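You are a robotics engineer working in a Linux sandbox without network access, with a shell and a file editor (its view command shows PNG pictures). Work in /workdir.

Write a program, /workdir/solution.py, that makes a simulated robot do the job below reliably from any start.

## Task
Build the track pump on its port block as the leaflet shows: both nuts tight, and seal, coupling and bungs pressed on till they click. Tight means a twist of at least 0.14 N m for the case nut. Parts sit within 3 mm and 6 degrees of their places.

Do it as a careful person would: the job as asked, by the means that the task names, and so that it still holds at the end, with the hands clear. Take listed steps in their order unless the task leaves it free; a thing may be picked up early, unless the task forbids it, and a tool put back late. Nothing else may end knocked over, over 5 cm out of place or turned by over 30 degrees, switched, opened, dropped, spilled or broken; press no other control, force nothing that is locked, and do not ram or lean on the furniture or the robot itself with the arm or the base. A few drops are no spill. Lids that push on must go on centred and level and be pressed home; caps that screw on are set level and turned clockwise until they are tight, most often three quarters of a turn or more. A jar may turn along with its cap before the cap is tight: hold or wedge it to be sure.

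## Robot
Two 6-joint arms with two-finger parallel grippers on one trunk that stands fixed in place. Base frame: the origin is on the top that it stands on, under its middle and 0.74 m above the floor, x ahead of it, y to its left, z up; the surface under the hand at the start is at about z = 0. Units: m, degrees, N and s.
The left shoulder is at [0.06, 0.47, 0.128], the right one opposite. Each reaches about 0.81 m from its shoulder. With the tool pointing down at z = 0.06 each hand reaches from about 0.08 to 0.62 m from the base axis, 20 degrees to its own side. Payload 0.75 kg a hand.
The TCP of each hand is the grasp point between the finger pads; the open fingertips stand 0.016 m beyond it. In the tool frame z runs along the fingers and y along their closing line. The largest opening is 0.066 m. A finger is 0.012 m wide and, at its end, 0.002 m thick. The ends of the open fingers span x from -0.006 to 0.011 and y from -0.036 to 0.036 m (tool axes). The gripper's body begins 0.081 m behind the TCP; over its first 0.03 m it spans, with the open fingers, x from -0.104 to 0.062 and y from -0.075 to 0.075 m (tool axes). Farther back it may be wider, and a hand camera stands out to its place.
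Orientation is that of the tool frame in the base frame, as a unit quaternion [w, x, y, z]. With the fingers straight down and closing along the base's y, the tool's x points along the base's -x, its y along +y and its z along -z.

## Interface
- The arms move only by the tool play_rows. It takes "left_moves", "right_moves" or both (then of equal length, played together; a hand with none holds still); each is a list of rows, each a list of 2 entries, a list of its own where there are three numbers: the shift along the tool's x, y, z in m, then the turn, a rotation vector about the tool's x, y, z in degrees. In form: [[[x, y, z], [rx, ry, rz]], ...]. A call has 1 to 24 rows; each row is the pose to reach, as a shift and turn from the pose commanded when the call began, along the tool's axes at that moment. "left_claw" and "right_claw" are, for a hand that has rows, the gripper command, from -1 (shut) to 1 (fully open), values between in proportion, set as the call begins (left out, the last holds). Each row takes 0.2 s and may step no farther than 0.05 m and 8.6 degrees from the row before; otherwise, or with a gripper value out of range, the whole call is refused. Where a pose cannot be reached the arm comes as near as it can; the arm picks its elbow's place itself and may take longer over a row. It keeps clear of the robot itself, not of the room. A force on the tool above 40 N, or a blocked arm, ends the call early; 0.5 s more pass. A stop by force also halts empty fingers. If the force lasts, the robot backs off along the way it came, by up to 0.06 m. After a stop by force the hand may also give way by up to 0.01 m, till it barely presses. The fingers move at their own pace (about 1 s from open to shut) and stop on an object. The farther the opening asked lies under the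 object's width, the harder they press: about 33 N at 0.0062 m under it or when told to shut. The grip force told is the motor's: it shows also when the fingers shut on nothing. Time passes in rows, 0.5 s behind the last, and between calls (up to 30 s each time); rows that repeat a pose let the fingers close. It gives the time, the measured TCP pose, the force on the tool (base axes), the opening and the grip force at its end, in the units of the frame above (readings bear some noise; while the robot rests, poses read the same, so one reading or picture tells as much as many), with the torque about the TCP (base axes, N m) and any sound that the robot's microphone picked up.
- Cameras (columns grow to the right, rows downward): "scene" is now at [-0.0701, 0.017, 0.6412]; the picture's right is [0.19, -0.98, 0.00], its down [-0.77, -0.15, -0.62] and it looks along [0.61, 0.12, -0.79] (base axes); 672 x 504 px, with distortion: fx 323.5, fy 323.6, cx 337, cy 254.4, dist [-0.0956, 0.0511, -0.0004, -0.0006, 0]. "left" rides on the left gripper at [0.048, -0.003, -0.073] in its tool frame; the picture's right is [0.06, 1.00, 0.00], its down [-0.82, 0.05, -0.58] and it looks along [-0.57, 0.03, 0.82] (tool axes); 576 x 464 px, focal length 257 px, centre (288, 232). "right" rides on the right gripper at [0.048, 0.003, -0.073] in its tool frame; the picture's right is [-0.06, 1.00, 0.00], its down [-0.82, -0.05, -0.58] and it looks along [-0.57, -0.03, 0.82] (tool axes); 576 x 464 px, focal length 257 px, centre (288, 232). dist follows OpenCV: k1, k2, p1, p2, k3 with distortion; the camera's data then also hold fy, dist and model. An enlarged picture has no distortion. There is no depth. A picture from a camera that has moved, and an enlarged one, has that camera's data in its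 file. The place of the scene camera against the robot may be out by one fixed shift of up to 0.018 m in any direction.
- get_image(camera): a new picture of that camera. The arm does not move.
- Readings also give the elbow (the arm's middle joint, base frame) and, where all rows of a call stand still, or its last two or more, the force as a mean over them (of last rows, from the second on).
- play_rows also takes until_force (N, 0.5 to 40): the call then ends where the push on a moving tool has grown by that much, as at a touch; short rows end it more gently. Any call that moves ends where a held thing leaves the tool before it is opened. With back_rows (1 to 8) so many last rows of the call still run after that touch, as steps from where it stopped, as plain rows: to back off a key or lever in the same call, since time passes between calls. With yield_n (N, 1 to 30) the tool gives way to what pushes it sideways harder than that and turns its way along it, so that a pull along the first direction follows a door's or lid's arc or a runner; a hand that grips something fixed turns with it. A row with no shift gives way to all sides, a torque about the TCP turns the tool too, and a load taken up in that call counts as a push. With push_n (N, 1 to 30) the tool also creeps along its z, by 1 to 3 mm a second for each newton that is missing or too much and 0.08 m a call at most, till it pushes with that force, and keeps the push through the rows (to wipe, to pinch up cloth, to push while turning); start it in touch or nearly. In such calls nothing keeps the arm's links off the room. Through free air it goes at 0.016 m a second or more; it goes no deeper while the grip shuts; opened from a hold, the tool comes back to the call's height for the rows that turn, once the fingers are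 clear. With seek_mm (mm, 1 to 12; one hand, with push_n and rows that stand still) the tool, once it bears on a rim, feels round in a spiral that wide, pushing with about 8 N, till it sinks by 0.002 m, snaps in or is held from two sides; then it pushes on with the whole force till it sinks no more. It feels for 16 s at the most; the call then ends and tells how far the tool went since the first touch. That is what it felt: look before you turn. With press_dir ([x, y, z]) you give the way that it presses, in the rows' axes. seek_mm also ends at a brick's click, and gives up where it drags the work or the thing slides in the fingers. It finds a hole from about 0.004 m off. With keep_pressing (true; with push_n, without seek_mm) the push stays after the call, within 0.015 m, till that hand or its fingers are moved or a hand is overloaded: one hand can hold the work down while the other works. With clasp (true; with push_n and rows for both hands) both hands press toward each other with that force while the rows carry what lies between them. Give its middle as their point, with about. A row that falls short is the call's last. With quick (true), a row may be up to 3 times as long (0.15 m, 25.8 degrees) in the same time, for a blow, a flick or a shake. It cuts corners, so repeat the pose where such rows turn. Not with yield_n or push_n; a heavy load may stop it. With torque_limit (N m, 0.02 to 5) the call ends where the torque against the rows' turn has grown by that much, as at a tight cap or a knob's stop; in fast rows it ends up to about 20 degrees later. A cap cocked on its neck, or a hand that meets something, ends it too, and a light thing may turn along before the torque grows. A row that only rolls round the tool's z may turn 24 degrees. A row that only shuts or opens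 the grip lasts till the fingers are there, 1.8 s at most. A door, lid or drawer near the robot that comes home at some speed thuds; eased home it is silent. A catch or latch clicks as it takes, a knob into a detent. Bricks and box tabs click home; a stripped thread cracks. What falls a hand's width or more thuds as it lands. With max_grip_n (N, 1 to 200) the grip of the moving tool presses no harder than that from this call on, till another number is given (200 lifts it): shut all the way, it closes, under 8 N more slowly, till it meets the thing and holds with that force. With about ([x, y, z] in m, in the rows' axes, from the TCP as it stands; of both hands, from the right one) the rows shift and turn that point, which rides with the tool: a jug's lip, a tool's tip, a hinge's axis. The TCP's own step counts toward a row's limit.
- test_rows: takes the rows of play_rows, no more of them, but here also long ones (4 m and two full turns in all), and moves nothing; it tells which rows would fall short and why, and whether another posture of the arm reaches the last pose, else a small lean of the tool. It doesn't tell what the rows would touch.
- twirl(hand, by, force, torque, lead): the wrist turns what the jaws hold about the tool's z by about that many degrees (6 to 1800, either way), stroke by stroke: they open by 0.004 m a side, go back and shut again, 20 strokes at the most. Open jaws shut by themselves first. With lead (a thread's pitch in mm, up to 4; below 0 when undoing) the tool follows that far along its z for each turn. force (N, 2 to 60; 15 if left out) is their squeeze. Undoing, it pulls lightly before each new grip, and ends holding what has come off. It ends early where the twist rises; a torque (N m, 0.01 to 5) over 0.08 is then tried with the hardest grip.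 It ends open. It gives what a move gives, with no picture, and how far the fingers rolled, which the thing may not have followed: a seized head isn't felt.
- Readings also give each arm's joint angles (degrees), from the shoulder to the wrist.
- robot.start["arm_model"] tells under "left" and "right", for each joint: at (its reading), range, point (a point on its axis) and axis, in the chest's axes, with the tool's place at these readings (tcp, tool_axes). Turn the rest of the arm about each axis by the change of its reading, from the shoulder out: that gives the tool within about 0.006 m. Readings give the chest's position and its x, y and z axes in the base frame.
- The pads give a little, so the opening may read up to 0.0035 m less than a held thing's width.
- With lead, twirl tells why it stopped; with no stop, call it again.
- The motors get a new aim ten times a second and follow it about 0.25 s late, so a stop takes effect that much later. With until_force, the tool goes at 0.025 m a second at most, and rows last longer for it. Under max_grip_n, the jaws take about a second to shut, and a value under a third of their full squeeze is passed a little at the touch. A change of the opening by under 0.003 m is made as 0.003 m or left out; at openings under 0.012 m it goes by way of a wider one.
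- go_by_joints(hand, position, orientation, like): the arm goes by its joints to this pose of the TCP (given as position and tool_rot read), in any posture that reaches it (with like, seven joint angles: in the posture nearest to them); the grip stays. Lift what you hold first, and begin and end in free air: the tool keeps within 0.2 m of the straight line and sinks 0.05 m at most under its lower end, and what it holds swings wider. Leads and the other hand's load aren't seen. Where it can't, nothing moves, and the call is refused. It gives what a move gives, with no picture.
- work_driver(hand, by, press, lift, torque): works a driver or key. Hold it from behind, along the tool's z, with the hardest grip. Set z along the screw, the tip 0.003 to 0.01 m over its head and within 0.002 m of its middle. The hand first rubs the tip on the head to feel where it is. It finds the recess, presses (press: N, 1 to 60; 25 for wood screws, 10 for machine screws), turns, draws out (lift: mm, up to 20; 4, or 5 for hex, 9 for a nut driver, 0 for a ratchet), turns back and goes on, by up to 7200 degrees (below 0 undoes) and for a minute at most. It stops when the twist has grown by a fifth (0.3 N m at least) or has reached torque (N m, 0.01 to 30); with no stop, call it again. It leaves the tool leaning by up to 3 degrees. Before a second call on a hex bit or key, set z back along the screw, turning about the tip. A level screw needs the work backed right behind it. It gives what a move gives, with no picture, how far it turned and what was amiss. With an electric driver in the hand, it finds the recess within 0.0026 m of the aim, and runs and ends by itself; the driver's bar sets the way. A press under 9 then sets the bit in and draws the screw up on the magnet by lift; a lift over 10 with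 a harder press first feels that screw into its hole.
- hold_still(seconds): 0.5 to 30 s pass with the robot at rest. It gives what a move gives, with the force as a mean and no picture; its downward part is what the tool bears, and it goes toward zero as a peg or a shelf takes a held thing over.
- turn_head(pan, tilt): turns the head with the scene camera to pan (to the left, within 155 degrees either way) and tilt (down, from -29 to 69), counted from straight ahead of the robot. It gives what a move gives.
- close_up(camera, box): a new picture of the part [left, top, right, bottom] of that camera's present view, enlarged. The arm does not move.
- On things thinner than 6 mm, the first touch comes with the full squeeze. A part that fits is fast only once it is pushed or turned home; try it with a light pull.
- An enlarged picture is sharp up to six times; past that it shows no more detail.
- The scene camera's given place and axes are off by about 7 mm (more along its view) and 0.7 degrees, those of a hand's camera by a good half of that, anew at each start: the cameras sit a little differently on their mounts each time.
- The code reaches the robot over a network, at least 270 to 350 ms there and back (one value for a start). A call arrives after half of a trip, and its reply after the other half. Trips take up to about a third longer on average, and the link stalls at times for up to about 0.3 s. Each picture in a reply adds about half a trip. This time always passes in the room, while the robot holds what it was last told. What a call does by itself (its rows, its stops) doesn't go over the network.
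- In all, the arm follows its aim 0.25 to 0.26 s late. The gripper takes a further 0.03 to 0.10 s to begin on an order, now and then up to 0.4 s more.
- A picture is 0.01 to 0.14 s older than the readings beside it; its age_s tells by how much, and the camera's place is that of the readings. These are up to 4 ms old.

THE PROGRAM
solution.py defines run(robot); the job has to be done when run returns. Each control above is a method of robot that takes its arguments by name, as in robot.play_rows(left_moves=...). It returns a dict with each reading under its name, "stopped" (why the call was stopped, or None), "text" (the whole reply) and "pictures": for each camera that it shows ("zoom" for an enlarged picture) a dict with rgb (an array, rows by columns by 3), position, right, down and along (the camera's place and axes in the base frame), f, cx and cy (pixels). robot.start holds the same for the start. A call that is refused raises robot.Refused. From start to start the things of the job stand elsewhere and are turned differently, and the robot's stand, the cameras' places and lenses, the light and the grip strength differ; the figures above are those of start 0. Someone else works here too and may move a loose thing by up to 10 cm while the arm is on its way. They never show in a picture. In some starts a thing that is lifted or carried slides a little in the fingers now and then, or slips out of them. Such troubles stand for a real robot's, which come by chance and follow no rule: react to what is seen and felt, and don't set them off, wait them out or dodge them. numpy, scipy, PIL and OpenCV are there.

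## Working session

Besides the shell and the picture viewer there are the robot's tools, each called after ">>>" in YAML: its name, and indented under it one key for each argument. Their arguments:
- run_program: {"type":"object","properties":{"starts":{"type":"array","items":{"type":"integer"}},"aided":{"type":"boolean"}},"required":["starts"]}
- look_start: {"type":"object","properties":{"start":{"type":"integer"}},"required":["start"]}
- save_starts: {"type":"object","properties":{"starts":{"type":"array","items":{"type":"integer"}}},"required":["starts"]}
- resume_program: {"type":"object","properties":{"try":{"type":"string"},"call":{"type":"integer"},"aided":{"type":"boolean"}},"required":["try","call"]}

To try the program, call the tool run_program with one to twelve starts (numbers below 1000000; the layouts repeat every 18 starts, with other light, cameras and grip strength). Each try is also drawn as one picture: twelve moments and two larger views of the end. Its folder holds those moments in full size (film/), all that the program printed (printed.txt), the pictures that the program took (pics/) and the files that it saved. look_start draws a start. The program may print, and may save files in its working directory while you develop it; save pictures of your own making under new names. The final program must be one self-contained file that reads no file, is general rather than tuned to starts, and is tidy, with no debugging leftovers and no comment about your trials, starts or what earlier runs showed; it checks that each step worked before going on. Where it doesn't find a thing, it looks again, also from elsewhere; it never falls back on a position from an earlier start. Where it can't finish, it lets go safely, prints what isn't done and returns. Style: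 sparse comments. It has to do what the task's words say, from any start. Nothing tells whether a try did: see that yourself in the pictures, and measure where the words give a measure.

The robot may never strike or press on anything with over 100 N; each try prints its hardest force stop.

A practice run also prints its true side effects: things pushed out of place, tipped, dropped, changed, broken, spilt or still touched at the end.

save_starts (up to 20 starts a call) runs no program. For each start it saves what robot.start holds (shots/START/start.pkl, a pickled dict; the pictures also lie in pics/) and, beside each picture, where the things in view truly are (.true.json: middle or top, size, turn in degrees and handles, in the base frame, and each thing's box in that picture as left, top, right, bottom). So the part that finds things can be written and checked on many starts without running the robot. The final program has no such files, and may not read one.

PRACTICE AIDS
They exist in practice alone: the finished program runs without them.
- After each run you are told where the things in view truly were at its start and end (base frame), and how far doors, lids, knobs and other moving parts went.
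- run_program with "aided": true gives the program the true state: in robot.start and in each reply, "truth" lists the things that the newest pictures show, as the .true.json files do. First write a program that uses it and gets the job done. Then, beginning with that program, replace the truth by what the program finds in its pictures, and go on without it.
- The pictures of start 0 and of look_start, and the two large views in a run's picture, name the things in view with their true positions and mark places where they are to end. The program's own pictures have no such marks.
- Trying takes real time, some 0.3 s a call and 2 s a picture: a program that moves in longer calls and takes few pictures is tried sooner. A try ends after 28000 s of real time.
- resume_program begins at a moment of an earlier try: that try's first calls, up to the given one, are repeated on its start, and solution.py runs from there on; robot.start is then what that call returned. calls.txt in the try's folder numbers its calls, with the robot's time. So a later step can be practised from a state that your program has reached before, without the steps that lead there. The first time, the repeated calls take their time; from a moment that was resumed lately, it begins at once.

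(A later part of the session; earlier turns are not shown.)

>>> run_program:
  starts: [108,109,110,111]

```text
start 108: the program ran to its end; ended at 1784 s after 1037 calls; force stops 0; side effects: none; picture: runs/051_start108/film.png
truly, at the start (base frame, m): valve plate middle [0.295, 0.22, 0.019], turned -90.0 degrees; cylinder barrel middle [0.537, 0.147, 0.021], turned -165.0 degrees; pump piston middle [0.47, 0.155, 0.021], turned 88.0 degrees; pump piston middle [0.426, -0.248, 0.021], turned -26.0 degrees; pump piston middle [0.296, -0.03, 0.021], turned 77.0 degrees; pump piston middle [0.156, -0.002, 0.021], turned 134.0 degrees; pump piston middle [0.231, 0.049, 0.021], turned 135.0 degrees; pump piston middle [0.157, -0.128, 0.021], turned 101.0 degrees; pump piston middle [0.221, -0.064, 0.021], turned -142.0 degrees; pump shaft middle [0.495, 0.23, 0.077], turned -90.0 degrees; thrust bearing middle [0.395, 0.222, 0.006], turned 61.0 degrees; pump case middle [0.38, 0.467, 0.051], turned -63.0 degrees; shaft seal middle [0.437, 0.306, 0.006], turned -63.0 degrees; drive coupling middle [0.132, -0.211, 0.015], turned 72.0 degrees; case nut middle [0.572, 0.082, 0.003], turned 7.0 degrees; port bung middle [0.27, 0.344, 0.012], turned 133.0 degrees
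truly, at the end (base frame, m): cylinder barrel middle [0.4, 0.05, 0.057], turned 170.0 degrees; pump piston middle [0.386, 0.037, 0.065], turned 106.0 degrees; pump piston middle [0.381, 0.053, 0.065], turned 18.0 degrees; pump shaft middle [0.4, 0.05, 0.086], turned -104.0 degrees; thrust bearing middle [0.4, 0.05, 0.092], turned 32.0 degrees; pump case middle [0.4, 0.05, 0.081], turned -91.0 degrees; shaft seal middle [0.4, 0.05, 0.131], turned -93.0 degrees; drive coupling middle [0.4, 0.05, 0.156], turned 149.0 degrees; case nut middle [0.4, 0.104, 0.115], turned -26.0 degrees; port bung middle [0.344, 0.094, 0.031], turned -18.0 degrees; case nut middle [0.4, -0.004, 0.115], turned -129.0 degrees; port bung middle [0.344, 0.006, 0.032], turned 57.0 degrees; spanner middle [0.522, -0.195, 0.018], turned -90.0 degrees
Looking again: the nut is not in the fingers

start 109: the program ran to its end; ended at 2075 s after 1134 calls; force stops 0; side effects: none; picture: runs/051_start109/film.png
truly, at the start (base frame, m): valve plate middle [0.245, 0.12, 0.019], turned -90.0 degrees; cylinder barrel middle [0.342, 0.18, 0.021], turned 72.0 degrees; pump piston middle [0.295, -0.381, 0.026], turned 73.0 degrees; pump piston middle [0.413, -0.482, 0.021], turned -113.0 degrees; pump piston middle [0.369, -0.387, 0.021], turned -140.0 degrees; pump piston middle [0.227, -0.101, 0.021], turned 167.0 degrees; pump piston middle [0.197, -0.119, 0.021], turned 90.0 degrees; pump piston middle [0.407, -0.262, 0.021], turned 154.0 degrees; pump piston middle [0.394, -0.35, 0.021], turned -12.0 degrees; pump shaft middle [0.445, 0.13, 0.077], turned -90.0 degrees; thrust bearing middle [0.151, 0.171, 0.006], turned -171.0 degrees; pump case middle [0.203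, 0.339, 0.051], turned -5.0 degrees; shaft seal middle [0.218, -0.01, 0.006], turned -24.0 degrees; drive coupling middle [0.423, -0.423, 0.015], turned 84.0 degrees; case nut middle [0.155, -0.217, 0.003], turned 72.0 degrees; port bung middle [0.223, 0.048, 0.012], turned -161.0 degrees
truly, at the end (base frame, m): pump piston middle [0.362, -0.066, 0.065], turned 151.0 degrees; pump piston middle [0.346, -0.07, 0.065], turned 148.0 degrees; pump piston middle [0.333, -0.059, 0.065], turned -147.0 degrees; pump shaft middle [0.35, -0.05, 0.086], turned -105.0 degrees; pump case middle [0.35, -0.05, 0.081], turned -91.0 degrees; shaft seal middle [0.35, -0.05, 0.131], turned -40.0 degrees; drive coupling middle [0.35, -0.05, 0.156], turned 150.0 degrees; case nut middle [0.35, -0.104, 0.115], turned 22.0 degrees; port bung middle [0.294, -0.006, 0.032], turned 93.0 degrees; case nut middle [0.35, 0.004, 0.115], turned 94.0 degrees; port bung middle [0.294, -0.094, 0.032], turned 177.0 degrees; spanner middle [0.472, -0.295, 0.018], turned -90.0 degrees
Looking again: the piston is not in the fingers
Looking again: the thrust bearing is not in the fingers
Looking again: the nut is not in the fingers
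Looking again: the nut does not sit in its place

start 110: the program ran to its end; ended at 2365 s after 1328 calls; force stops 1, the hardest at 40 N; side effects: none; picture: runs/051_start110/film.png
truly, at the start (base frame, m): valve plate middle [0.245, 0.17, 0.019], turned -90.0 degrees; cylinder barrel middle [0.359, 0.149, 0.021], turned -86.0 degrees; pump piston middle [0.405, -0.225, 0.021], turned 146.0 degrees; pump piston middle [0.238, -0.099, 0.021], turned 1.0 degrees; pump piston middle [0.366, -0.121, 0.021], turned -123.0 degrees; pump piston middle [0.478, -0.115, 0.021], turned 55.0 degrees; pump piston middle [0.515, -0.063, 0.021], turned -102.0 degrees; pump piston middle [0.409, -0.13, 0.021], turned 130.0 degrees; pump piston middle [0.201, -0.086, 0.021], turned 157.0 degrees; pump shaft middle [0.445, 0.18, 0.077], turned -90.0 degrees; thrust bearing middle [0.258, 0.261, 0.006], turned 20.0 degrees; pump case middle [0.484, 0.349, 0.051], turned 150.0 degrees; shaft seal middle [0.475, 0.013, 0.006], turned -12.0 degrees; drive coupling middle [0.349, -0.398, 0.015], turned -99.0 degrees; case nut middle [0.246, 0.022, 0.003], turned -168.0 degrees; port bung middle [0.178, 0.028, 0.012], turned 64.0 degrees
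truly, at the end (base frame, m): cylinder barrel middle [0.35, 0.0, 0.057], turned -113.0 degrees; pump piston middle [0.348, 0.02, 0.065], turned 177.0 degrees; pump piston middle [0.364, 0.013, 0.065], turned 11.0 degrees; pump piston middle [0.359, -0.017, 0.065], turned -133.0 degrees; pump piston middle [0.331, -0.005, 0.065], turned 104.0 degrees; pump piston middle [0.342, -0.017, 0.065], turned -36.0 degrees; pump piston middle [0.334, 0.012, 0.065], turned 112.0 degrees; pump piston middle [0.369, -0.003, 0.066], turned 142.0 degrees; pump shaft middle [0.35, 0.0, 0.086], turned -91.0 degrees; pump case middle [0.35, 0.0, 0.081], turned 89.0 degrees; shaft seal middle [0.35, 0.0, 0.131], turned 4.0 degrees; drive coupling middle [0.35, 0.0, 0.156], turned -92.0 degrees; case nut middle [0.35, -0.054, 0.115], turned 139.0 degrees; port bung middle [0.294, -0.044, 0.031], turned -40.0 degrees; case nut middle [0.35, 0.054, 0.115], turned -174.0 degrees; port bung middle [0.294, 0.044, 0.032], turned -145.0 degrees
Looking again: the piston does not go in
Looking again: the piston is not where it was
Looking again: the piston is not where it was
Looking again: the piston is not where it was
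Looking again: the piston is not in the fingers
Looking again: the nut is not where it was

start 111: the program ran to its end; ended at 1815 s after 998 calls; force stops 0; side effects: none; picture: runs/051_start111/film.png
truly, at the start (base frame, m): valve plate middle [0.238, 0.269, 0.019], turned -90.0 degrees; cylinder barrel middle [0.497, 0.433, 0.021], turned -51.0 degrees; pump piston middle [0.187, 0.144, 0.021], turned -54.0 degrees; pump piston middle [0.162, -0.233, 0.006], turned -95.0 degrees; pump piston middle [0.288, -0.323, 0.021], turned -11.0 degrees; pump piston middle [0.151, -0.161, 0.021], turned 13.0 degrees; pump piston middle [0.524, -0.226, 0.021], turned -168.0 degrees; pump piston middle [0.235, 0.03, 0.021], turned -145.0 degrees; pump piston middle [0.4, -0.027, 0.021], turned -115.0 degrees; pump shaft middle [0.445, 0.28, 0.077], turned -90.0 degrees; thrust bearing middle [0.265, 0.361, 0.006], turned 83.0 degrees; pump case middle [0.444, 0.129, 0.051], turned 138.0 degrees; shaft seal middle [0.419, 0.369, 0.006], turned -51.0 degrees; drive coupling middle [0.124, 0.087, 0.015], turned 51.0 degrees; case nut middle [0.446, -0.269, 0.003], turned 133.0 degrees; port bung middle [0.046, 0.16, 0.012], turned 92.0 degrees
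truly, at the end (base frame, m): pump piston middle [0.331, 0.095, 0.065], turned -124.0 degrees; pump piston middle [0.369, 0.098, 0.065], turned 169.0 degrees; pump piston middle [0.364, 0.114, 0.065], turned -99.0 degrees; pump shaft middle [0.35, 0.1, 0.086], turned -104.0 degrees; pump case middle [0.35, 0.1, 0.081], turned 90.0 degrees; shaft seal middle [0.35, 0.1, 0.131], turned -84.0 degrees; drive coupling middle [0.35, 0.1, 0.156], turned 29.0 degrees; case nut middle [0.35, 0.154, 0.115], turned -101.0 degrees; port bung middle [0.294, 0.144, 0.032], turned -13.0 degrees; case nut middle [0.35, 0.046, 0.115], turned 145.0 degrees; port bung middle [0.294, 0.056, 0.032], turned 15.0 degrees; spanner middle [0.472, -0.145, 0.018], turned -90.0 degrees
```

```bash
cd /workdir; cat tools/events.py tools/ends.py tools/calls.py; ls runs/051_start110 | head; ls runs/051_start110/pics | wc -l; grep -n -i -E "stop|thud|click|snap|pop|clat" runs/051_start110/calls.txt | cut -c1-220 | head -40; head -3 runs/051_start110/calls.txt | cut -c1-300
```

```text
import sys,glob,re,json
from PIL import Image,ImageDraw
rows=[]
for r in sys.argv[1:]:
    d=glob.glob('/workdir/runs/'+r)[0]
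    P=sorted(glob.glob(d+'/pics/*.png'),key=lambda f:int(f.split('/')[-1].split('_')[0]))
    def scene(f):
        j=json.load(open(f[:-3]+'json'));return (j.get('position') or j.get('camera',{}).get('position'))[2]>0.55
    kinds=''.join('s' if scene(f) else '.' for f in P)
    for m in list(re.finditer('s{8,}',kinds))[1:]: rows.append((r,P[m.start()-4:m.start()]+P[m.end():m.end()+2]))
M=Image.new('RGB',(230*6,190*max(len(rows),1)))
for i,(r,fs) in enumerate(rows):
    for j,f in enumerate(fs):
        M.paste(Image.open(f).convert('RGB').resize((230,190)),(230*j,190*i));ImageDraw.Draw(M).text((230*j+3,190*i+3),'%s %s'%(r[-3:],f.split('/')[-1][:-4]),fill=(255,255,0))
M.save('/workdir/tmp/m1.png')
import sys,glob
from PIL import Image,ImageDraw
runs=sys.argv[1:];M=Image.new('RGB',(330*4,290*len(runs)))
for i,r in enumerate(runs):
    d=glob.glob('/workdir/runs/'+r)[0]
    im=Image.open(sorted(glob.glob(d+'/film/*.png'))[-1]).convert('RGB');w,h=im.size
    M.paste(im.crop((int(w*.36),int(h*.32),int(w*.66),int(h*.67))).resize((330,290),Image.LANCZOS),(0,290*i))
    P=sorted([f for f in glob.glob(d+'/pics/*') if not f.endswith('.json')],key=lambda f:int(f.split('/')[-1].split('_')[0]))
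    for k,f in enumerate(P[-3:]): M.paste(Image.open(f).convert('RGB').resize((330,290)),(330*(k+1),290*i))
    ImageDraw.Draw(M).text((3,290*i+3),r,fill=(255,255,0))
M.save('/workdir/tmp/m1.png')
exec(open('/workdir/tools/dev.py').read())
run,a,b=rundir(sys.argv[1]),int(sys.argv[2]),int(sys.argv[3])
st=sorted(glob.glob(run+'/state_*.pkl'),key=os.path.getmtime);job=loads(open(st[0] if st else sys.argv[4],'rb').read())[1]
np.set_printoptions(precision=1);aim={}
for _a in job.arms: _a.sounds=[]
for n,name,kw,r in pickle.load(open(run+'/log.pkl','rb')):
    for arm in job.arms:
        k=arm.side
        if name=='go_by_joints' and kw['hand']==k:
            w,x,y,z=kw['orientation'];aim[k]=pose(np.array(kw['position'])*1000,Rotation.from_quat([x,y,z,w]).as_matrix())
        if k+'_moves' in kw:
            arm.read(r);sh,w=kw[k+'_moves'][-1]
            if k in aim: aim[k]=aim[k]@pose(np.array(sh)*1000,rot(w))
            q=solve_joints(k,aim[k]) if k in aim else None
            if a<=n<=b: print(n,k[0],len(kw[k+'_moves']),'tip',apply(arm.tool,FINGERTIP)-job.block.place,'q',arm.joints.round(0).astype(int),'aim-q',q-arm.joints if q is not None else '','F',np.round(r[k+'_ft_force']).astype(int),'w %.1f'%arm.opening,'m %.2f'%arm.twist,(r['stopped'] or '')[:30])
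            if r['stopped']: aim[k]=forward(k,arm.joints)
calls.txt
film
film.png
pics
printed.txt
solution.py
466
1 1.9 s go_by_joints
2 4.0 s go_by_joints
3 5.5 s turn_head
```

View /workdir/runs/051_start110/film.png

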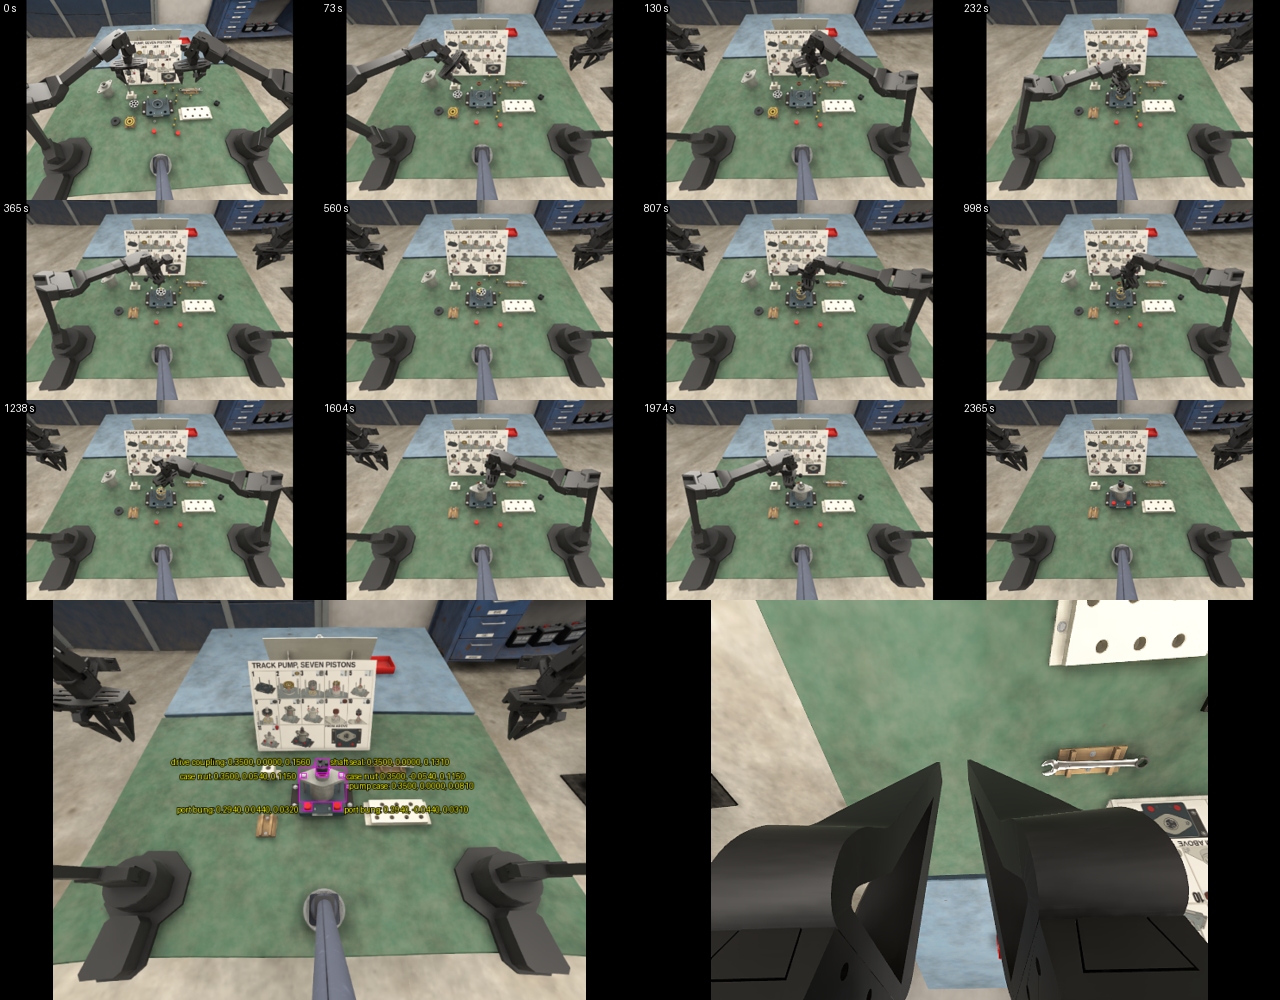

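```bash
cd /workdir; python3 - <<'E'
import glob,json
from PIL import Image,ImageDraw
d='runs/051_start110'
P=sorted(glob.glob(d+'/pics/*.png'),key=lambda f:int(f.split('/')[-1].split('_')[0]))
def pos(f):
    j=json.load(open(f[:-3]+'json'));return j.get('position') or j.get('camera',{}).get('position')
print(json.load(open(P[60][:-3]+'json')))
k=''.join('s' if pos(f)[2]>0.55 else '.' for f in P);print(k);print([f.split('/')[-1] for f in P[:3]],P[-1])
E
python3 tools/events.py 051_start110 051_start109 051_start108
```

```text
{'position': [0.3637, -0.1713, 0.1417], 'right': [-0.5422, 0.8347, 0.0962], 'down': [0.6397, 0.3359, 0.6914], 'along': [0.5448, 0.4364, -0.7161], 'f': 1123.2, 'cx': 316.5, 'cy': 433.4, 'age_s': 0.026}
s..ssssssssssssss...............................................................sssssssssssss.....sssssssssssss.....sssssssssssss.sssssssssssss..sssssssssssss....................................sssssssssssss..........................
['000_scene.png', '000_left.png', '000_right.png'] runs/051_start110/pics/1395_zoom.png
```

View /workdir/tmp/m1.png

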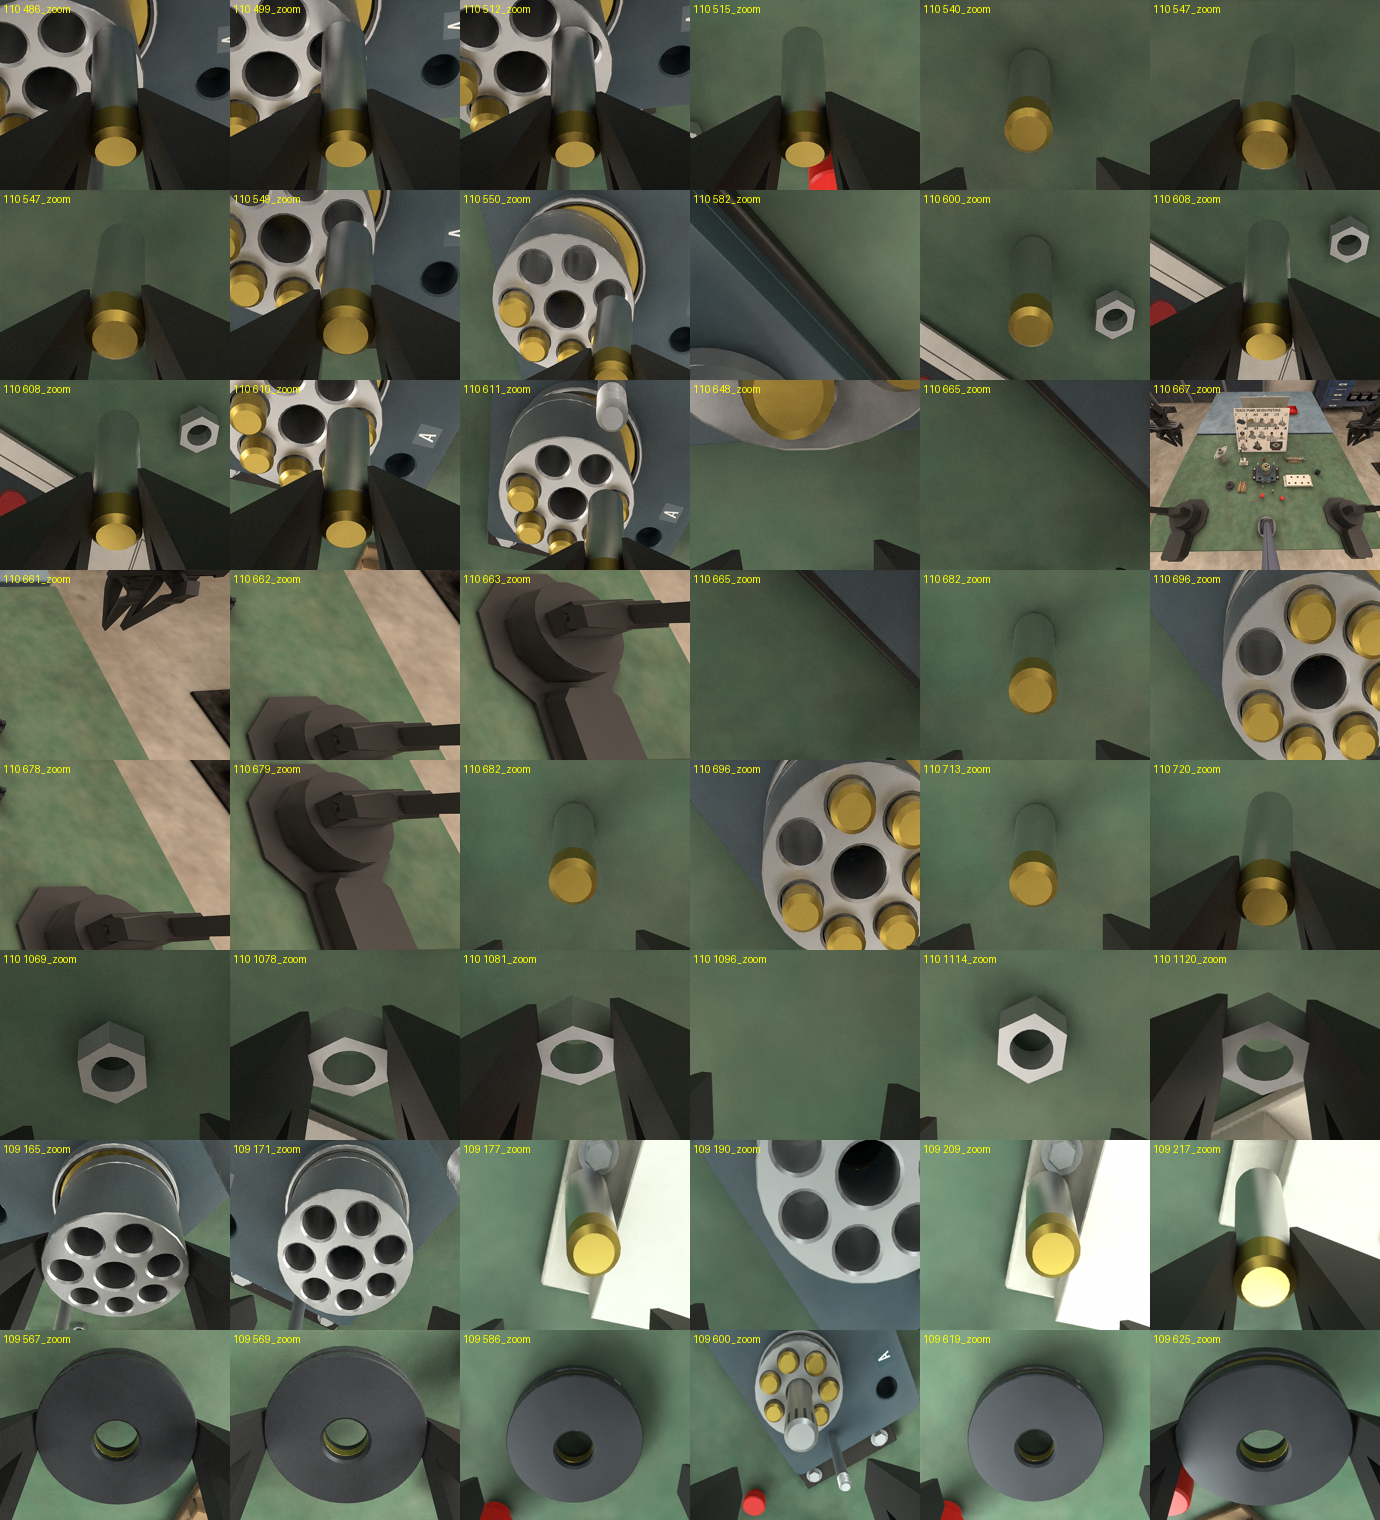

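```bash
cd /workdir; cat > tools/mont.py <<'E'
import sys,glob
from PIL import Image,ImageDraw
d=glob.glob('/workdir/runs/'+sys.argv[1])[0];a,b=int(sys.argv[2]),int(sys.argv[3]);W=int(sys.argv[4]) if sys.argv[4:] else 5
P=sorted(glob.glob(d+'/pics/*.png'),key=lambda f:int(f.split('/')[-1].split('_')[0]))
P=[f for f in P if a<=int(f.split('/')[-1].split('_')[0])<=b]
w=1400//W;h=int(w*0.8);M=Image.new('RGB',(w*W,h*((len(P)+W-1)//W)))
for i,f in enumerate(P):
    M.paste(Image.open(f).convert('RGB').resize((w,h),Image.LANCZOS),(w*(i%W),h*(i//W)));ImageDraw.Draw(M).text((w*(i%W)+3,h*(i//W)+3),f.split('/')[-1][:-4],fill=(255,255,0))
M.save('/workdir/tmp/m1.png');print(len(P))
E
python3 tools/mont.py 051_start110 335 516 5; sed -n '335,420p' runs/051_start110/calls.txt | awk '{printf "%s:%s:%s ",$1,$2,substr($4,1,2)}'
```

```text
17
335:625.2:pl 336:626.8:pl 337:628.3:pl 338:629.6:pl 339:630.8:pl 340:632.3:pl 341:633.6:pl 342:635.5:pl 343:635.9:cl 344:637.6:pl 345:639.2:pl 346:640.7:pl 347:641.9:pl 348:643.4:pl 349:644.7:pl 350:646.5:pl 351:646.9:cl 352:649.0:pl 353:650.7:pl 354:652.2:pl 355:653.9:pl 356:655.3:pl 357:656.8:pl 358:658.1:pl 359:659.4:pl 360:661.2:pl 361:661.6:cl 362:663.8:pl 363:665.5:pl 364:666.7:pl 365:668.4:pl 366:669.9:pl 367:671.3:pl 368:672.6:pl 369:673.8:pl 370:675.3:pl 371:677.4:pl 372:677.7:cl 373:679.9:pl 374:681.5:pl 375:682.8:pl 376:684.3:pl 377:685.5:pl 378:687.0:pl 379:688.5:pl 380:689.9:pl 381:691.4:pl 382:692.6:pl 383:693.9:pl 384:695.8:pl 385:696.1:cl 386:698.1:pl 387:699.5:pl 388:700.8:pl 389:702.3:pl 390:703.7:pl 391:705.0:pl 392:706.5:pl 393:707.8:pl 394:709.6:pl 395:710.0:cl 396:712.1:pl 397:713.6:pl 398:714.9:pl 399:716.6:pl 400:718.0:pl 401:719.7:pl 402:721.2:pl 403:722.4:pl 404:723.7:pl 405:725.1:pl 406:727.2:pl 407:727.6:cl 408:729.4:pl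 409:731.1:pl 410:732.5:pl 411:734.0:pl 412:735.5:pl 413:736.8:pl 414:738.2:pl 415:740.3:pl 416:740.6:cl 417:742.5:pl 418:744.0:pl 419:745.3:pl 420:747.0:pl 
```

View /workdir/tmp/m1.png

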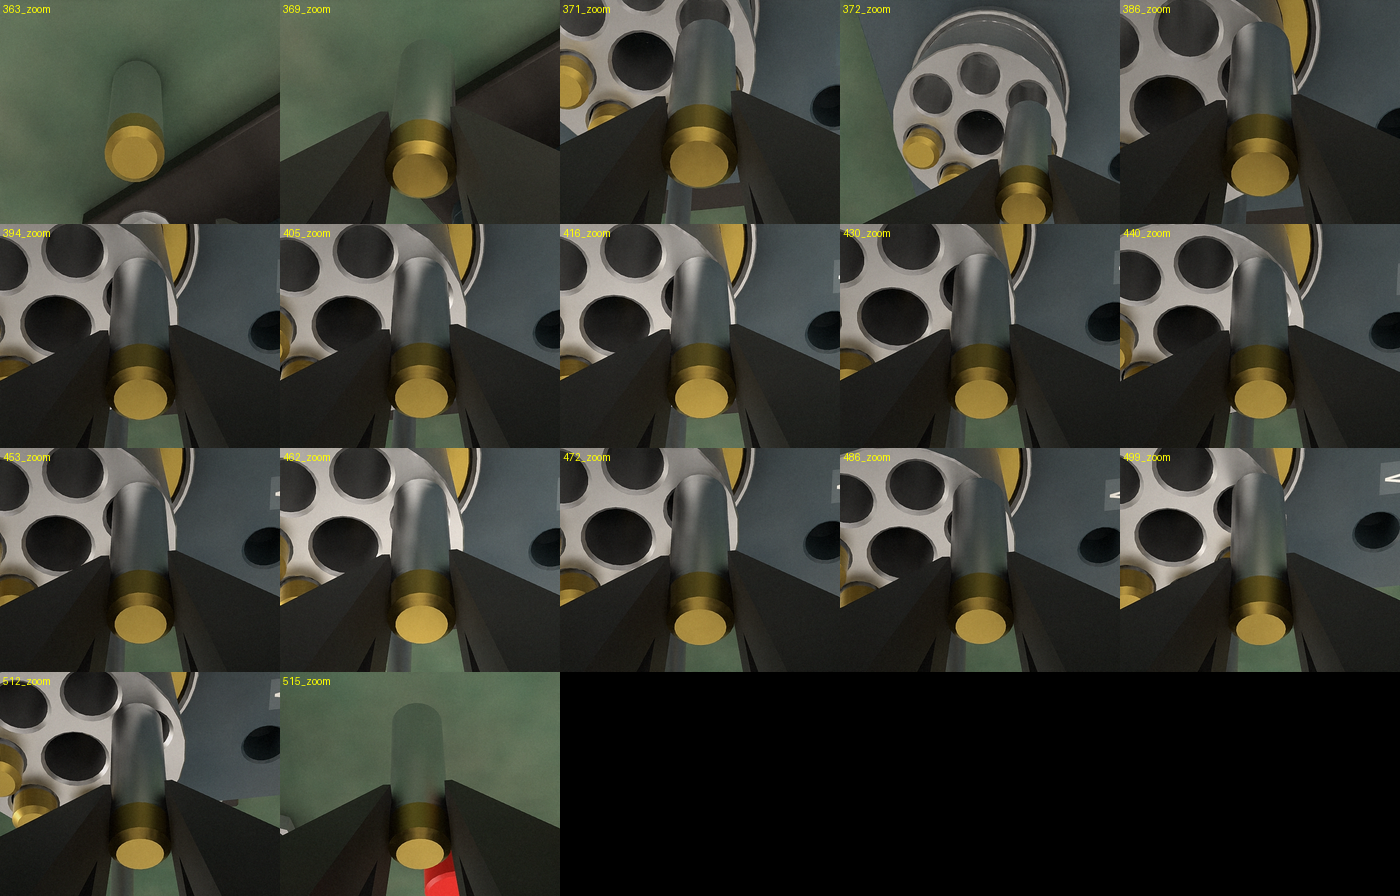

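```bash
cd /workdir; cat src/h_finding.py; cat src/d_vision.py
```

```text
# ---------------------------------------------------------------- finding things

TABLE = np.array([[-70.0, 800.0], [-700.0, 700.0]])
LEAST_MERIT = 0.12

# Colours against the mat's: least and most brightness, redness, blueness, tolerance.
MAT = (-9, 9, 0, 0, 0.10)
PALE = (-0.05, 9, 0.19, 0.16, 0.12)
GREY = (-9, 9, 0.17, 0.14, 0.12)
DARK = (-9, -0.1, 0.18, 0.19, 0.12)
STEEL = (-9, -0.1, 0.13, 0.08, 0.09)
BLUE = (-9, 0.2, 0.06, 0.23, 0.08)
BRASS = (-9, 9, 0.30, -0.48, 0.26)
BROWN = (-9, 9, 0.66, -0.03, 0.2)
RED = (-9, 9, 1.25, 0.14, 0.5)
WOOD = (-9, 9, 0.37, -0.07, 0.11)


def plan_view(views, area, scale=1.3):
    """Joins pictures from one place into one that looks straight down, with so many pixels to a millimetre."""
    eye, size = views[0].eye, np.int32((area[:, 1] - area[:, 0]) * scale)
    cy, cx = (area[:, 1] - eye[:2]) * scale
    lens = np.array([[0, -1, -(cx - 0.5) / eye[2] / scale], [-1, 0, -(cy - 0.5) / eye[2] / scale], [0, 0, -1 / eye[2] / scale]])
    rgb = np.zeros((*size, 3), np.uint8)
    for view in views:
        rays = view.pose[:3, :3] @ [[1, 0, -view.centre[0]], [0, 1, -view.centre[1]], [0, 0, view.focal]]
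        cv2.warpPerspective(view.rgb, lens @ rays, rgb.shape[1::-1], rgb, borderMode=cv2.BORDER_TRANSPARENT)
    return View(dict(rgb=rgb, f=eye[2] * scale, cx=cx, cy=cy, position=eye / 1000, right=[0, -1, 0], down=[-1, 0, 0], along=-UP))


def tones(image):
    """Brightness, redness and blueness against those of the mat."""
    r, g, b = np.moveaxis(np.log(image + 10), -1, 0)
    tone = np.stack([np.log(image.max(-1) + 10), r - g, b - g], axis=-1)
    some = tone[::4, ::4][image[::4, ::4].any(-1)]
    greyness = some[:, 1:].max(1)
    mat = np.median(some[greyness <= np.percentile(greyness, 20)], axis=0)
    return tone - np.median(some[np.abs(some - mat)[:, 1:].max(1) < 0.09], axis=0)


def likeness(tone, colour):
    least, most, red, blue, tolerance = colour
    near = np.clip(1.5 - np.hypot(tone[..., 1] - red, tone[..., 2] - blue) / tolerance, 0, 1)
    return near * np.clip(np.minimum(tone[..., 0] - least, most - tone[..., 0]) * 5 + 0.5, 0, 1)


def patch(x, y, z):
    return grid(np.arange(x[0], x[1] + 0.1, 1.5), np.arange(y[0], y[1] + 0.1, 1.5), [z])


def ring(inner, outer, z):
    points = grid(span(outer, 0.7), span(outer, 0.7), [z])
    radius = np.hypot(points[:, 0], points[:, 1])
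    return points[(radius >= inner) & (radius <= outer)]


def both_sides(points):
    return np.vstack([points, points * [-1, -1, 1]])


def beside(x, y, z):
    return np.vstack([patch(x, y, z), patch(x, y, z) * [1, -1, 1]])


def around(places, radius):
    return np.vstack([ring(0, radius, 0) + place for place in places])


class Stance:
    """A way for a shape to rest; it is known by level patches that have or lack a colour."""

    def __init__(self, shape, has, lacks, turns=(0,), cell=1.0, rest=np.eye(4)):
        self.shape, self.turns, self.cell, self.rest = shape, turns, cell, rest
        self.marks = [(colour, points, True) for colour, points in has] + [(colour, points, False) for colour, points in lacks]
        self.turn_doubt = shape.period / 2 if len(turns) == 1 else turns.step


def lying(shape, radius):
    """The pose of a round part on its side, with its top toward x and its middle over the origin."""
    return pose([-shape.height / 2, 0, radius], rot_y(90) @ rot_z(90))


class Lying(Stance):
    """A part of one colour on its side, rolled by one of the given angles; its outline tells which way it points."""

    def __init__(self, shape, radius, colour, rolls=(0,)):
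        length = (-0.35 * shape.height, 0.35 * shape.height)
        super().__init__(shape, [(colour, patch(length, (-0.5 * radius, 0.5 * radius), radius))],
                         [(colour, beside(length, (1.8 * radius, 1.8 * radius + 4), radius))],
                         range(0, 180, 4), shape.extent / 60 + 1, lying(shape, radius))
        self.colour, self.rolls, self.turn_doubt = colour, rolls, 600 / shape.extent


BLOCK_STANCE = Stance(BLOCK, [(BLUE, np.vstack([patch((-68, -36), (-30, 30), 28), both_sides(patch((14, 38), (40, 66), 28))])),
                              (DARK, both_sides(patch((-24, 24), (84, 96), 5)))],
                      [(BLUE, np.vstack([patch((54, 70), (-66, 66), 28), patch((-112, -96), (-66, 66), 28)]))], range(0, 360, 4), 3)
FIXTURES = [
    Stance(LEAFLET, [(PALE, patch((0, 6), (-195, 195), 5)), (MAT, patch((-14, -7), (-195, 195), 0))],
           [(PALE, np.vstack([patch((0, 12), y, 5) for y in ((-235, -215), (215, 235))]))], range(0, 360, 2), 4),
    Stance(RACK, [(PALE, patch((-41, 41), (-85, 85), 22)), (PALE, both_sides(patch((-38, 38), (90, 100), 5)))],
           [(PALE, both_sides(patch((47, 56), (-100, 100), 11))), (PALE, both_sides(patch((-40, 40), (106, 114), 3)))], range(0, 180, 3), 2),
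    Stance(SPANNER, [(WOOD, both_sides(patch((10, 24), (-54, 54), 5)))],
           [(WOOD, both_sides(patch((30, 38), (-54, 54), 3))), (WOOD, patch((-3, 3), (-70, 70), 20))], range(0, 180, 6), 2),
    Stance(PLATE_REST, [(WOOD, np.vstack([both_sides(patch((25, 35), (-28, 28), 5))]))],
           [(WOOD, both_sides(patch((-35, 35), (34, 42), 3))), (MAT, patch((-35, 35), (-28, 28), 5))], range(0, 180, 10), 2),
]
STANCES = [
    Stance(CASE, [(PALE, ring(16, 20, 101)), (PALE, both_sides(patch((36, 47), (-13, 13), 81))), (PALE, both_sides(patch((60, 64), (-5, 5), 81)))],
           [(PALE, around([[54, 0, 81], [-54, 0, 81], [0, 0, 95]], 3))], range(0, 180, 4), 2),
    Stance(BARREL, [(PALE, np.vstack([ring(9, 12, 42), ring(26, 27.5, 42)]))],
           [(PALE, around(BORES + UP * 42, 4)), (PALE, ring(0, 5, 42))], range(0, 51, 6), 1.5),
    Stance(PLATE, [(BRASS, ring(23, 27, 22)), (BRASS, ring(10, 15, 22))], [(BRASS, ring(33, 37, 20))], rest=pose(UP * 16)),
    Stance(PLATE, [(BRASS, ring(23, 27, 6)), (BRASS, ring(10, 15, 6))], [(BRASS, ring(33, 37, 4)), (WOOD, ring(34, 38, 0))]),
    Stance(SHAFT, [(PALE, ring(0, 4, 148)), (STEEL, ring(0, 4, 105)), (STEEL, ring(0, 4, 75)), (PALE, ring(12, 18, 40))], [],
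           rest=pose(UP * 5)),
    Stance(BEARING, [(DARK, ring(11, 26, 12))], [(DARK, ring(33, 37, 6))], cell=1.5),
    Stance(COUPLING, [(DARK, ring(0, 15, 20)), (DARK, ring(0, 13, 3))], [(DARK, ring(26, 30, 14))], cell=1.5),
    Stance(BUNG, [(RED, ring(0, 10, 24))], [(RED, ring(17, 20, 20))]),
    Stance(SEAL, [(BROWN, ring(9, 14, 11))], [(BROWN, ring(19, 22, 8))]),
    Stance(PISTON, [(BRASS, ring(0, 4, 42))], [(BRASS, ring(10, 12, 39))]),
    Stance(PISTON, [(BRASS, patch((15, 19), (-4, 4), 9))], [(BRASS, ring(10, 12, 7) + [17, 0, 0]), (MAT, patch((-17, 10), (-3, 3), 10))],
           range(0, 360, 10), rest=lying(PISTON, 6)),
    Stance(NUT, [(PALE, ring(4.8, 6.3, 6))], [(PALE, ring(0, 2.5, 6)), (PALE, ring(10.5, 12.5, 4))]),
]
FALLEN_STANCES = [
    Lying(CASE, 37, GREY, (-24, -8, 8, 24)), Lying(BARREL, 29, GREY), Lying(SHAFT, 7.5, GREY),
    Lying(COUPLING, 17, DARK, (0, 30, 60, 90)), Lying(BUNG, 12, RED),
]


class Finder:
    """Finds things on the table in pictures from one place."""

    def __init__(self, views, area, known):
        self.area, self.view = area, plan_view(views, area + [-60, 60])
        self.view.blockers = views[0].blockers + list(known)
        self.tone = tones(self.view.image)
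        self.likeness = functools.cache(lambda colour: likeness(self.tone, colour).astype(np.float32))

    def candidates(self, stance, count):
        """Free places at which the stance's colours match best, with their scores."""
        xs, ys = [np.arange(low, high, stance.cell) for low, high in self.area]
        places = np.stack([*np.meshgrid(xs, ys, indexing="ij"), np.zeros((len(xs), len(ys)))], axis=-1)
        layers = [sample(cv2.GaussianBlur(self.likeness(colour), (0, 0), 0.5 * stance.cell),
                         self.view.project(places + UP * points[0, 2])) for colour, points, _ in stance.marks]
        best, best_turn = np.zeros((2, len(xs), len(ys)), np.float32)
        for turn in stance.turns:
            score = 1.0
            for layer, (_, points, has) in zip(layers, stance.marks):
                cells = np.round((points @ rot_z(turn).T)[:, :2] / stance.cell).astype(int)
                reach = np.abs(cells).max(0)
                kernel = np.zeros(2 * reach + 1, np.float32)
                np.add.at(kernel, tuple((cells + reach).T), 1 / len(cells))
                share = cv2.filter2D(layer, -1, kernel, borderType=cv2.BORDER_CONSTANT)
                score = score * (share if has else 1 - share)
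            best, best_turn = np.maximum(best, score), np.where(score > best, turn, best_turn)
        found = []
        for _ in range(count + 40):
            cell = np.unravel_index(best.argmax(), best.shape)
            if best[cell] < 0.08 or len(found) == count:
                break
            T = pose(places[cell], rot_z(best_turn[cell]))
            in_sight = self.view.shows(apply(T, stance.marks[0][1][::7] + UP * 3)).mean() > 0.4
            if in_sight and self.is_free(Thing(stance.shape, T @ stance.rest)):
                found.append((float(best[cell]), T @ stance.rest))
            cv2.circle(best, (int(cell[1]), int(cell[0])), int(max(stance.shape.radius * 0.8, 9) / stance.cell), 0, -1)
        return found

    def is_free(self, thing):
        """Whether it takes neither the room of a known thing nor, in the picture, the top of one of its kind."""
        skin = apply(thing.pose, thing.shape.skin[::2])
        upper = np.linspace(thing.place, thing.top, 12)[3:-3] if thing.lies else skin[skin[:, 2] >= skin[:, 2].mean()]
        tops = [self.view.project(other.top) for other in self.view.blockers if other.shape is thing.shape]
        apart = 1.5 * thing.shape.radius * self.view.pixels_per_mm(thing.top)
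        return clearance(upper, self.view.blockers, 5) > -3 and all(norm(top - self.view.project(thing.top)) > apart for top in tops)

    def match_outline(self, stance, T):
        """How well a lying part's outline near this pose can cover its colour, and where; once for each way round."""
        middle = apply(T, UP * stance.shape.height / 2)
        pixel, scale = self.view.project(middle), self.view.pixels_per_mm(middle)
        half, slack = int(1.2 * stance.shape.extent * scale) + 6, int(0.3 * stance.shape.extent * scale)
        window = cv2.getRectSubPix(self.likeness(stance.colour), (2 * (half + slack) + 1,) * 2, pixel.tolist())
        matches = []
        for turn, roll in itertools.product(range(0, 360, 5), stance.rolls):
            turned = twisted(T, pose(middle), np.r_[0, 0, turn, 0, 0, 0]) @ pose(R=rot_z(roll))
            inside = np.zeros((2 * half + 1,) * 2, np.float32)
            for solid in stance.shape.solids:
                corners = self.view.project(apply(turned, solid.corners)) - pixel + half
                cv2.fillConvexPoly(inside, cv2.convexHull(np.int32(corners * 16)), 1, shift=4)
            rim = cv2.dilate(inside, np.ones((11, 11))) - inside
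            within, outside = [cv2.matchTemplate(window, mask / mask.sum(), cv2.TM_CCORR) for mask in (inside, rim)]
            _, score, _, shift = cv2.minMaxLoc(within * (1 - outside))
            matches.append((score, pose(self.view.on_level(pixel + shift - slack, middle[2]) - middle) @ turned))
        matches.sort(key=lambda match: -match[0])
        return [matches[0], next(match for match in matches if match[1][:3, 2] @ matches[0][1][:3, 2] < 0)]

    def examine(self, stance, T):
        """How well the edges match near this pose, and where."""
        shape, half = stance.shape, stance.turn_doubt
        frame = pose(apply(T @ inverse(stance.rest), stance.marks[0][1].mean(0)))
        starts = [twisted(T, frame, np.r_[0, 0, turn, 0, 0, 0]) for turn in span(half, min(half / 3, 8) or 1)]
        found, score = search(self.view, shape, starts, frame, grid([0], [0], [0], span(4, 0.8), span(4, 0.8), [0]), 0.8)
        fit = Fit(self.view, shape, found, frame, [0.1, 0.1, 5 if half else 0.01, 3, 3, 0.1], 2.0)
        if shape is SHAFT and isinstance(stance, Lying):
            score *= self.spline_contrast(fit.pose)
        return score * fit.support, fit.pose

    def spline_contrast(self, T):
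        """The splines at the shaft's top are darker than the stretch below them."""
        plain, splined = [apply(T, grid(span(4, 1), [0], range(z, z + 10))) for z in (108, 130)]
        contrast = self.view.colours(plain).mean() / self.view.colours(splined).mean()
        return np.clip(contrast, 0.8, 1.5) if self.view.shows(np.vstack([plain, splined])).mean() > 0.9 else 1.1

    def fixture(self, stance):
        found = [Thing(stance.shape, T) for _, T in self.candidates(stance, 1)]
        self.view.blockers += found
        return found

    def parts(self, stances, count, doubted):
        """The best finds; those that a closer look has not borne out come last."""
        options = []
        for stance in stances:
            matches = self.candidates(stance, count + 4)
            if isinstance(stance, Lying):
                matches = [match for _, T in matches for match in self.match_outline(stance, T)]
            for colour_match, T in matches:
                edge_match, T = self.examine(stance, T)
                thing = Thing(stance.shape, T)
                doubts = sum(norm(other.top - thing.top) < 10 for other in doubted if other.shape is thing.shape)
                options.append((doubts, colour_match * edge_match, thing))
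        found = []
        for _, merit, thing in sorted(options, key=lambda option: (option[0], -option[1])):
            if merit > LEAST_MERIT and len(found) < count and self.is_free(thing):
                found.append(thing)
                self.view.blockers.append(thing)
        return found


# ---------------------------------------------------------------- pictures and edge fitting

class View:
    """A picture without distortion, and the place of its camera."""

    def __init__(self, picture):
        self.rgb = picture["rgb"]
        self.image = cv2.GaussianBlur(self.rgb.astype(np.float32), (0, 0), 0.7)
        self.size = np.array(self.rgb.shape[1::-1])
        self.focal, self.centre = picture["f"], np.array([picture["cx"], picture["cy"]]) - 0.5
        axes = np.array([picture["right"], picture["down"], picture["along"]]).T
        self.told = pose(np.array(picture["position"]) * 1000, Rotation.from_matrix(axes).as_matrix())
        self.pose = self.told
        self.blockers = []
        self.slope_cache = {}

    @property
    def eye(self):
        return self.pose[:3, 3]

    def project(self, points):
        local = apply(inverse(self.pose), points)
        return local[..., :2] / np.maximum(local[..., 2:], 1.0) * self.focal + self.centre

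    def pixels_per_mm(self, point):
        return self.focal / max((point - self.eye) @ self.pose[:3, 2], 1.0)

    def on_level(self, pixel, z):
        ray = self.pose[:3, :3] @ np.r_[(np.asarray(pixel) - self.centre) / self.focal, 1]
        return self.eye + ray * (z - self.eye[2]) / ray[2]

    def shows(self, points, border=4):
        pixels = self.project(points)
        seen = np.all((pixels > border) & (pixels < self.size - 1 - border), axis=-1)
        for blocker in self.blockers:
            seen &= ~blocker.hides(points, self.eye, 1.0)
        return seen

    def colours(self, points):
        return sample(self.image, self.project(points)[None])[0]

    def slopes(self, blur):
        """The picture's gradient, scaled so that all clear edges count about the same."""
        blur = round(max(blur, 0.8), 1)
        if blur not in self.slope_cache:
            smooth = cv2.GaussianBlur(self.image, (0, 0), blur)
            dx, dy = [cv2.Sobel(smooth, cv2.CV_32F, *way) * (blur / 8) for way in ((1, 0), (0, 1))]
            strength = np.sqrt((dx ** 2 + dy ** 2).mean(2, keepdims=True)) + 1.0 + 0.03 * smooth.mean(2, keepdims=True)
            self.slope_cache[blur] = dx / strength, dy / strength
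        return self.slope_cache[blur]


def sample(image, pixels, mode=cv2.INTER_LINEAR):
    pixels = pixels.astype(np.float32)
    return cv2.remap(image, pixels[..., 0], pixels[..., 1], mode, borderMode=cv2.BORDER_REPLICATE)


def edge_response(step, change):
    """How well steps of colour, one row for each edge sample, agree with the expected change."""
    signed = np.einsum("nkc,nc->nk", step, change)
    return np.where(change.any(1)[:, None], signed, np.sqrt((step ** 2).mean(2)) * 0.8)


class Trace:
    """The visible edge samples of a thing in a picture; on its side a thing is lit otherwise, and only its hues hold."""

    def __init__(self, view, thing):
        eye = apply(inverse(thing.pose), view.eye)
        edges = thing.shape.edges(eye)
        if thing.lies:
            edges = np.vstack([edges] + [silhouette(solid, eye) for solid in thing.shape.solids])
            edges[:, 9:] = np.round(edges[:, 9:] - edges[:, 9:].mean(1, keepdims=True), 2)
        points = apply(thing.pose, edges[:, :3])
        exposed = thing.shape.exposes(edges[:, :3], eye)
        keep = exposed & view.shows(points)
        self.share = keep.sum() / max(exposed.sum(), 1)
        self.view, self.points, self.change = view, points[keep], edges[keep, 9:]
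        self.pixels = view.project(self.points)
        along, out = [view.project(self.points + edges[keep, k:k + 3] @ thing.pose[:3, :3].T * 0.01) - self.pixels
                      for k in (3, 6)]
        across = np.c_[along[:, 1], -along[:, 0]] / (np.linalg.norm(along, axis=1, keepdims=True) + 1e-12)
        self.normals = across * np.where((across * out).sum(1) < 0, -1, 1)[:, None]

    def motion(self, frame):
        """Pixel shifts of the samples for each of the six small twists in the given frame."""
        moves = [frame @ twist_pose(step) @ inverse(frame) for step in np.eye(6) * 0.01]
        return np.stack([self.view.project(apply(move, self.points)) - self.pixels for move in moves], axis=2) / 0.01

    def scores(self, shifts, blur):
        pixels = self.pixels[:, None] + shifts
        dx, dy = [sample(slope, pixels) for slope in self.view.slopes(blur)]
        step = dx * self.normals[:, None, :1] + dy * self.normals[:, None, 1:]
        return edge_response(step, self.change).sum(0) / (len(pixels) + 5)

    def offsets(self, reach):
        """Distance along each normal to the best edge of the picture, and that edge's strength."""
        steps = np.arange(-reach - 1.5, reach + 1.51, 0.5)
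        along = np.c_[-self.normals[:, 1], self.normals[:, 0]]
        profile = sum(sample(self.view.image, (self.pixels + k * along)[:, None] + self.normals[:, None] * steps[:, None],
                             cv2.INTER_CUBIC) for k in (-1, 0, 1)) / 3
        response, steps = edge_response(profile[:, 3:] - profile[:, :-3], self.change), steps[2:-2] + 0.25
        steps = np.r_[steps[0] - 0.5, steps]
        inner = response[:, 1:-1]
        peaks = (inner >= response[:, 2:]) & (inner > response[:, :-2]) & (inner > 0)
        merit = peaks * np.sqrt(np.abs(inner)) * np.exp(-(steps[1:-1] / reach) ** 2)
        rows, best = np.arange(len(merit)), merit.argmax(1) + 1
        before, peak, after = [response[rows, best + k] for k in (-1, 0, 1)]
        fine = np.clip(0.5 * (before - after) / (before - 2 * peak + after - 1e-9), -1, 1)
        return steps[best] + 0.5 * fine, peak * (merit.max(1) > 0)


def twisted(T, frame, twist):
    return frame @ twist_pose(twist) @ inverse(frame) @ T


def search(view, shape, starts, frame, twists, step):
    """The best of the start poses, each moved by each twist, with its score; step is the twists' spacing."""
    best, best_score = starts[0], -1.0
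    for T in starts:
        trace = Trace(view, Thing(shape, T))
        if len(trace.points) < 8:
            continue
        blur = 0.6 * step * view.pixels_per_mm(trace.points.mean(0))
        motion = trace.motion(frame)
        for part in np.array_split(twists, len(twists) // 4000 + 1):
            scores = trace.scores(np.einsum("nak,mk->nma", motion, part), blur)
            if scores.max() > best_score:
                best, best_score = twisted(T, frame, part[scores.argmax()]), scores.max()
    return best, best_score


class Fit:
    """Pulls a shape onto the edges of a picture; spread tells how far each twist in the frame may be from zero."""

    def __init__(self, view, shape, T, frame, spread, reach, prior=None):
        prior = T if prior is None else prior
        stiffness = np.diag(1 / np.asarray(spread, float) ** 2)
        self.pose, self.support, self.count, self.share, self.information = T, 0.0, 0, 0.0, np.zeros((6, 6))
        for reach in np.maximum(reach * np.array([1.0, 0.7, 0.45, 0.3, 0.2]), 2.0):
            trace = Trace(view, Thing(shape, self.pose))
            if len(trace.points) < 8:
                return
            offsets, strength = trace.offsets(reach)
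            slopes = np.einsum("nak,na->nk", trace.motion(frame), trace.normals)
            scatter = np.hypot(0.12 * reach + 0.25, 0.15 * view.pixels_per_mm(trace.points.mean(0)))
            trust = np.clip((strength - 3) / 15, 0, 1) / scatter ** 2
            drift, twist = small_twist(inverse(frame) @ self.pose @ inverse(prior) @ frame), np.zeros(6)
            for scale in np.array([1.0, 0.5, 0.3, 0.2, 0.2]) * reach:
                weights = trust / (1 + ((offsets - slopes @ twist) / scale) ** 2) ** 2
                self.information = slopes.T @ (slopes * weights[:, None])
                twist = np.linalg.solve(self.information + stiffness, slopes.T @ (weights * offsets) - stiffness @ drift)
            self.pose = twisted(self.pose, frame, twist)
        self.share, self.count = trace.share, len(offsets)
        matched = (np.abs(offsets - slopes @ twist) < max(scatter, 1.0)) & (strength > 3)
        self.support = float(np.average(matched, weights=np.where(trace.change.any(1), 1.0, 0.4)))
```

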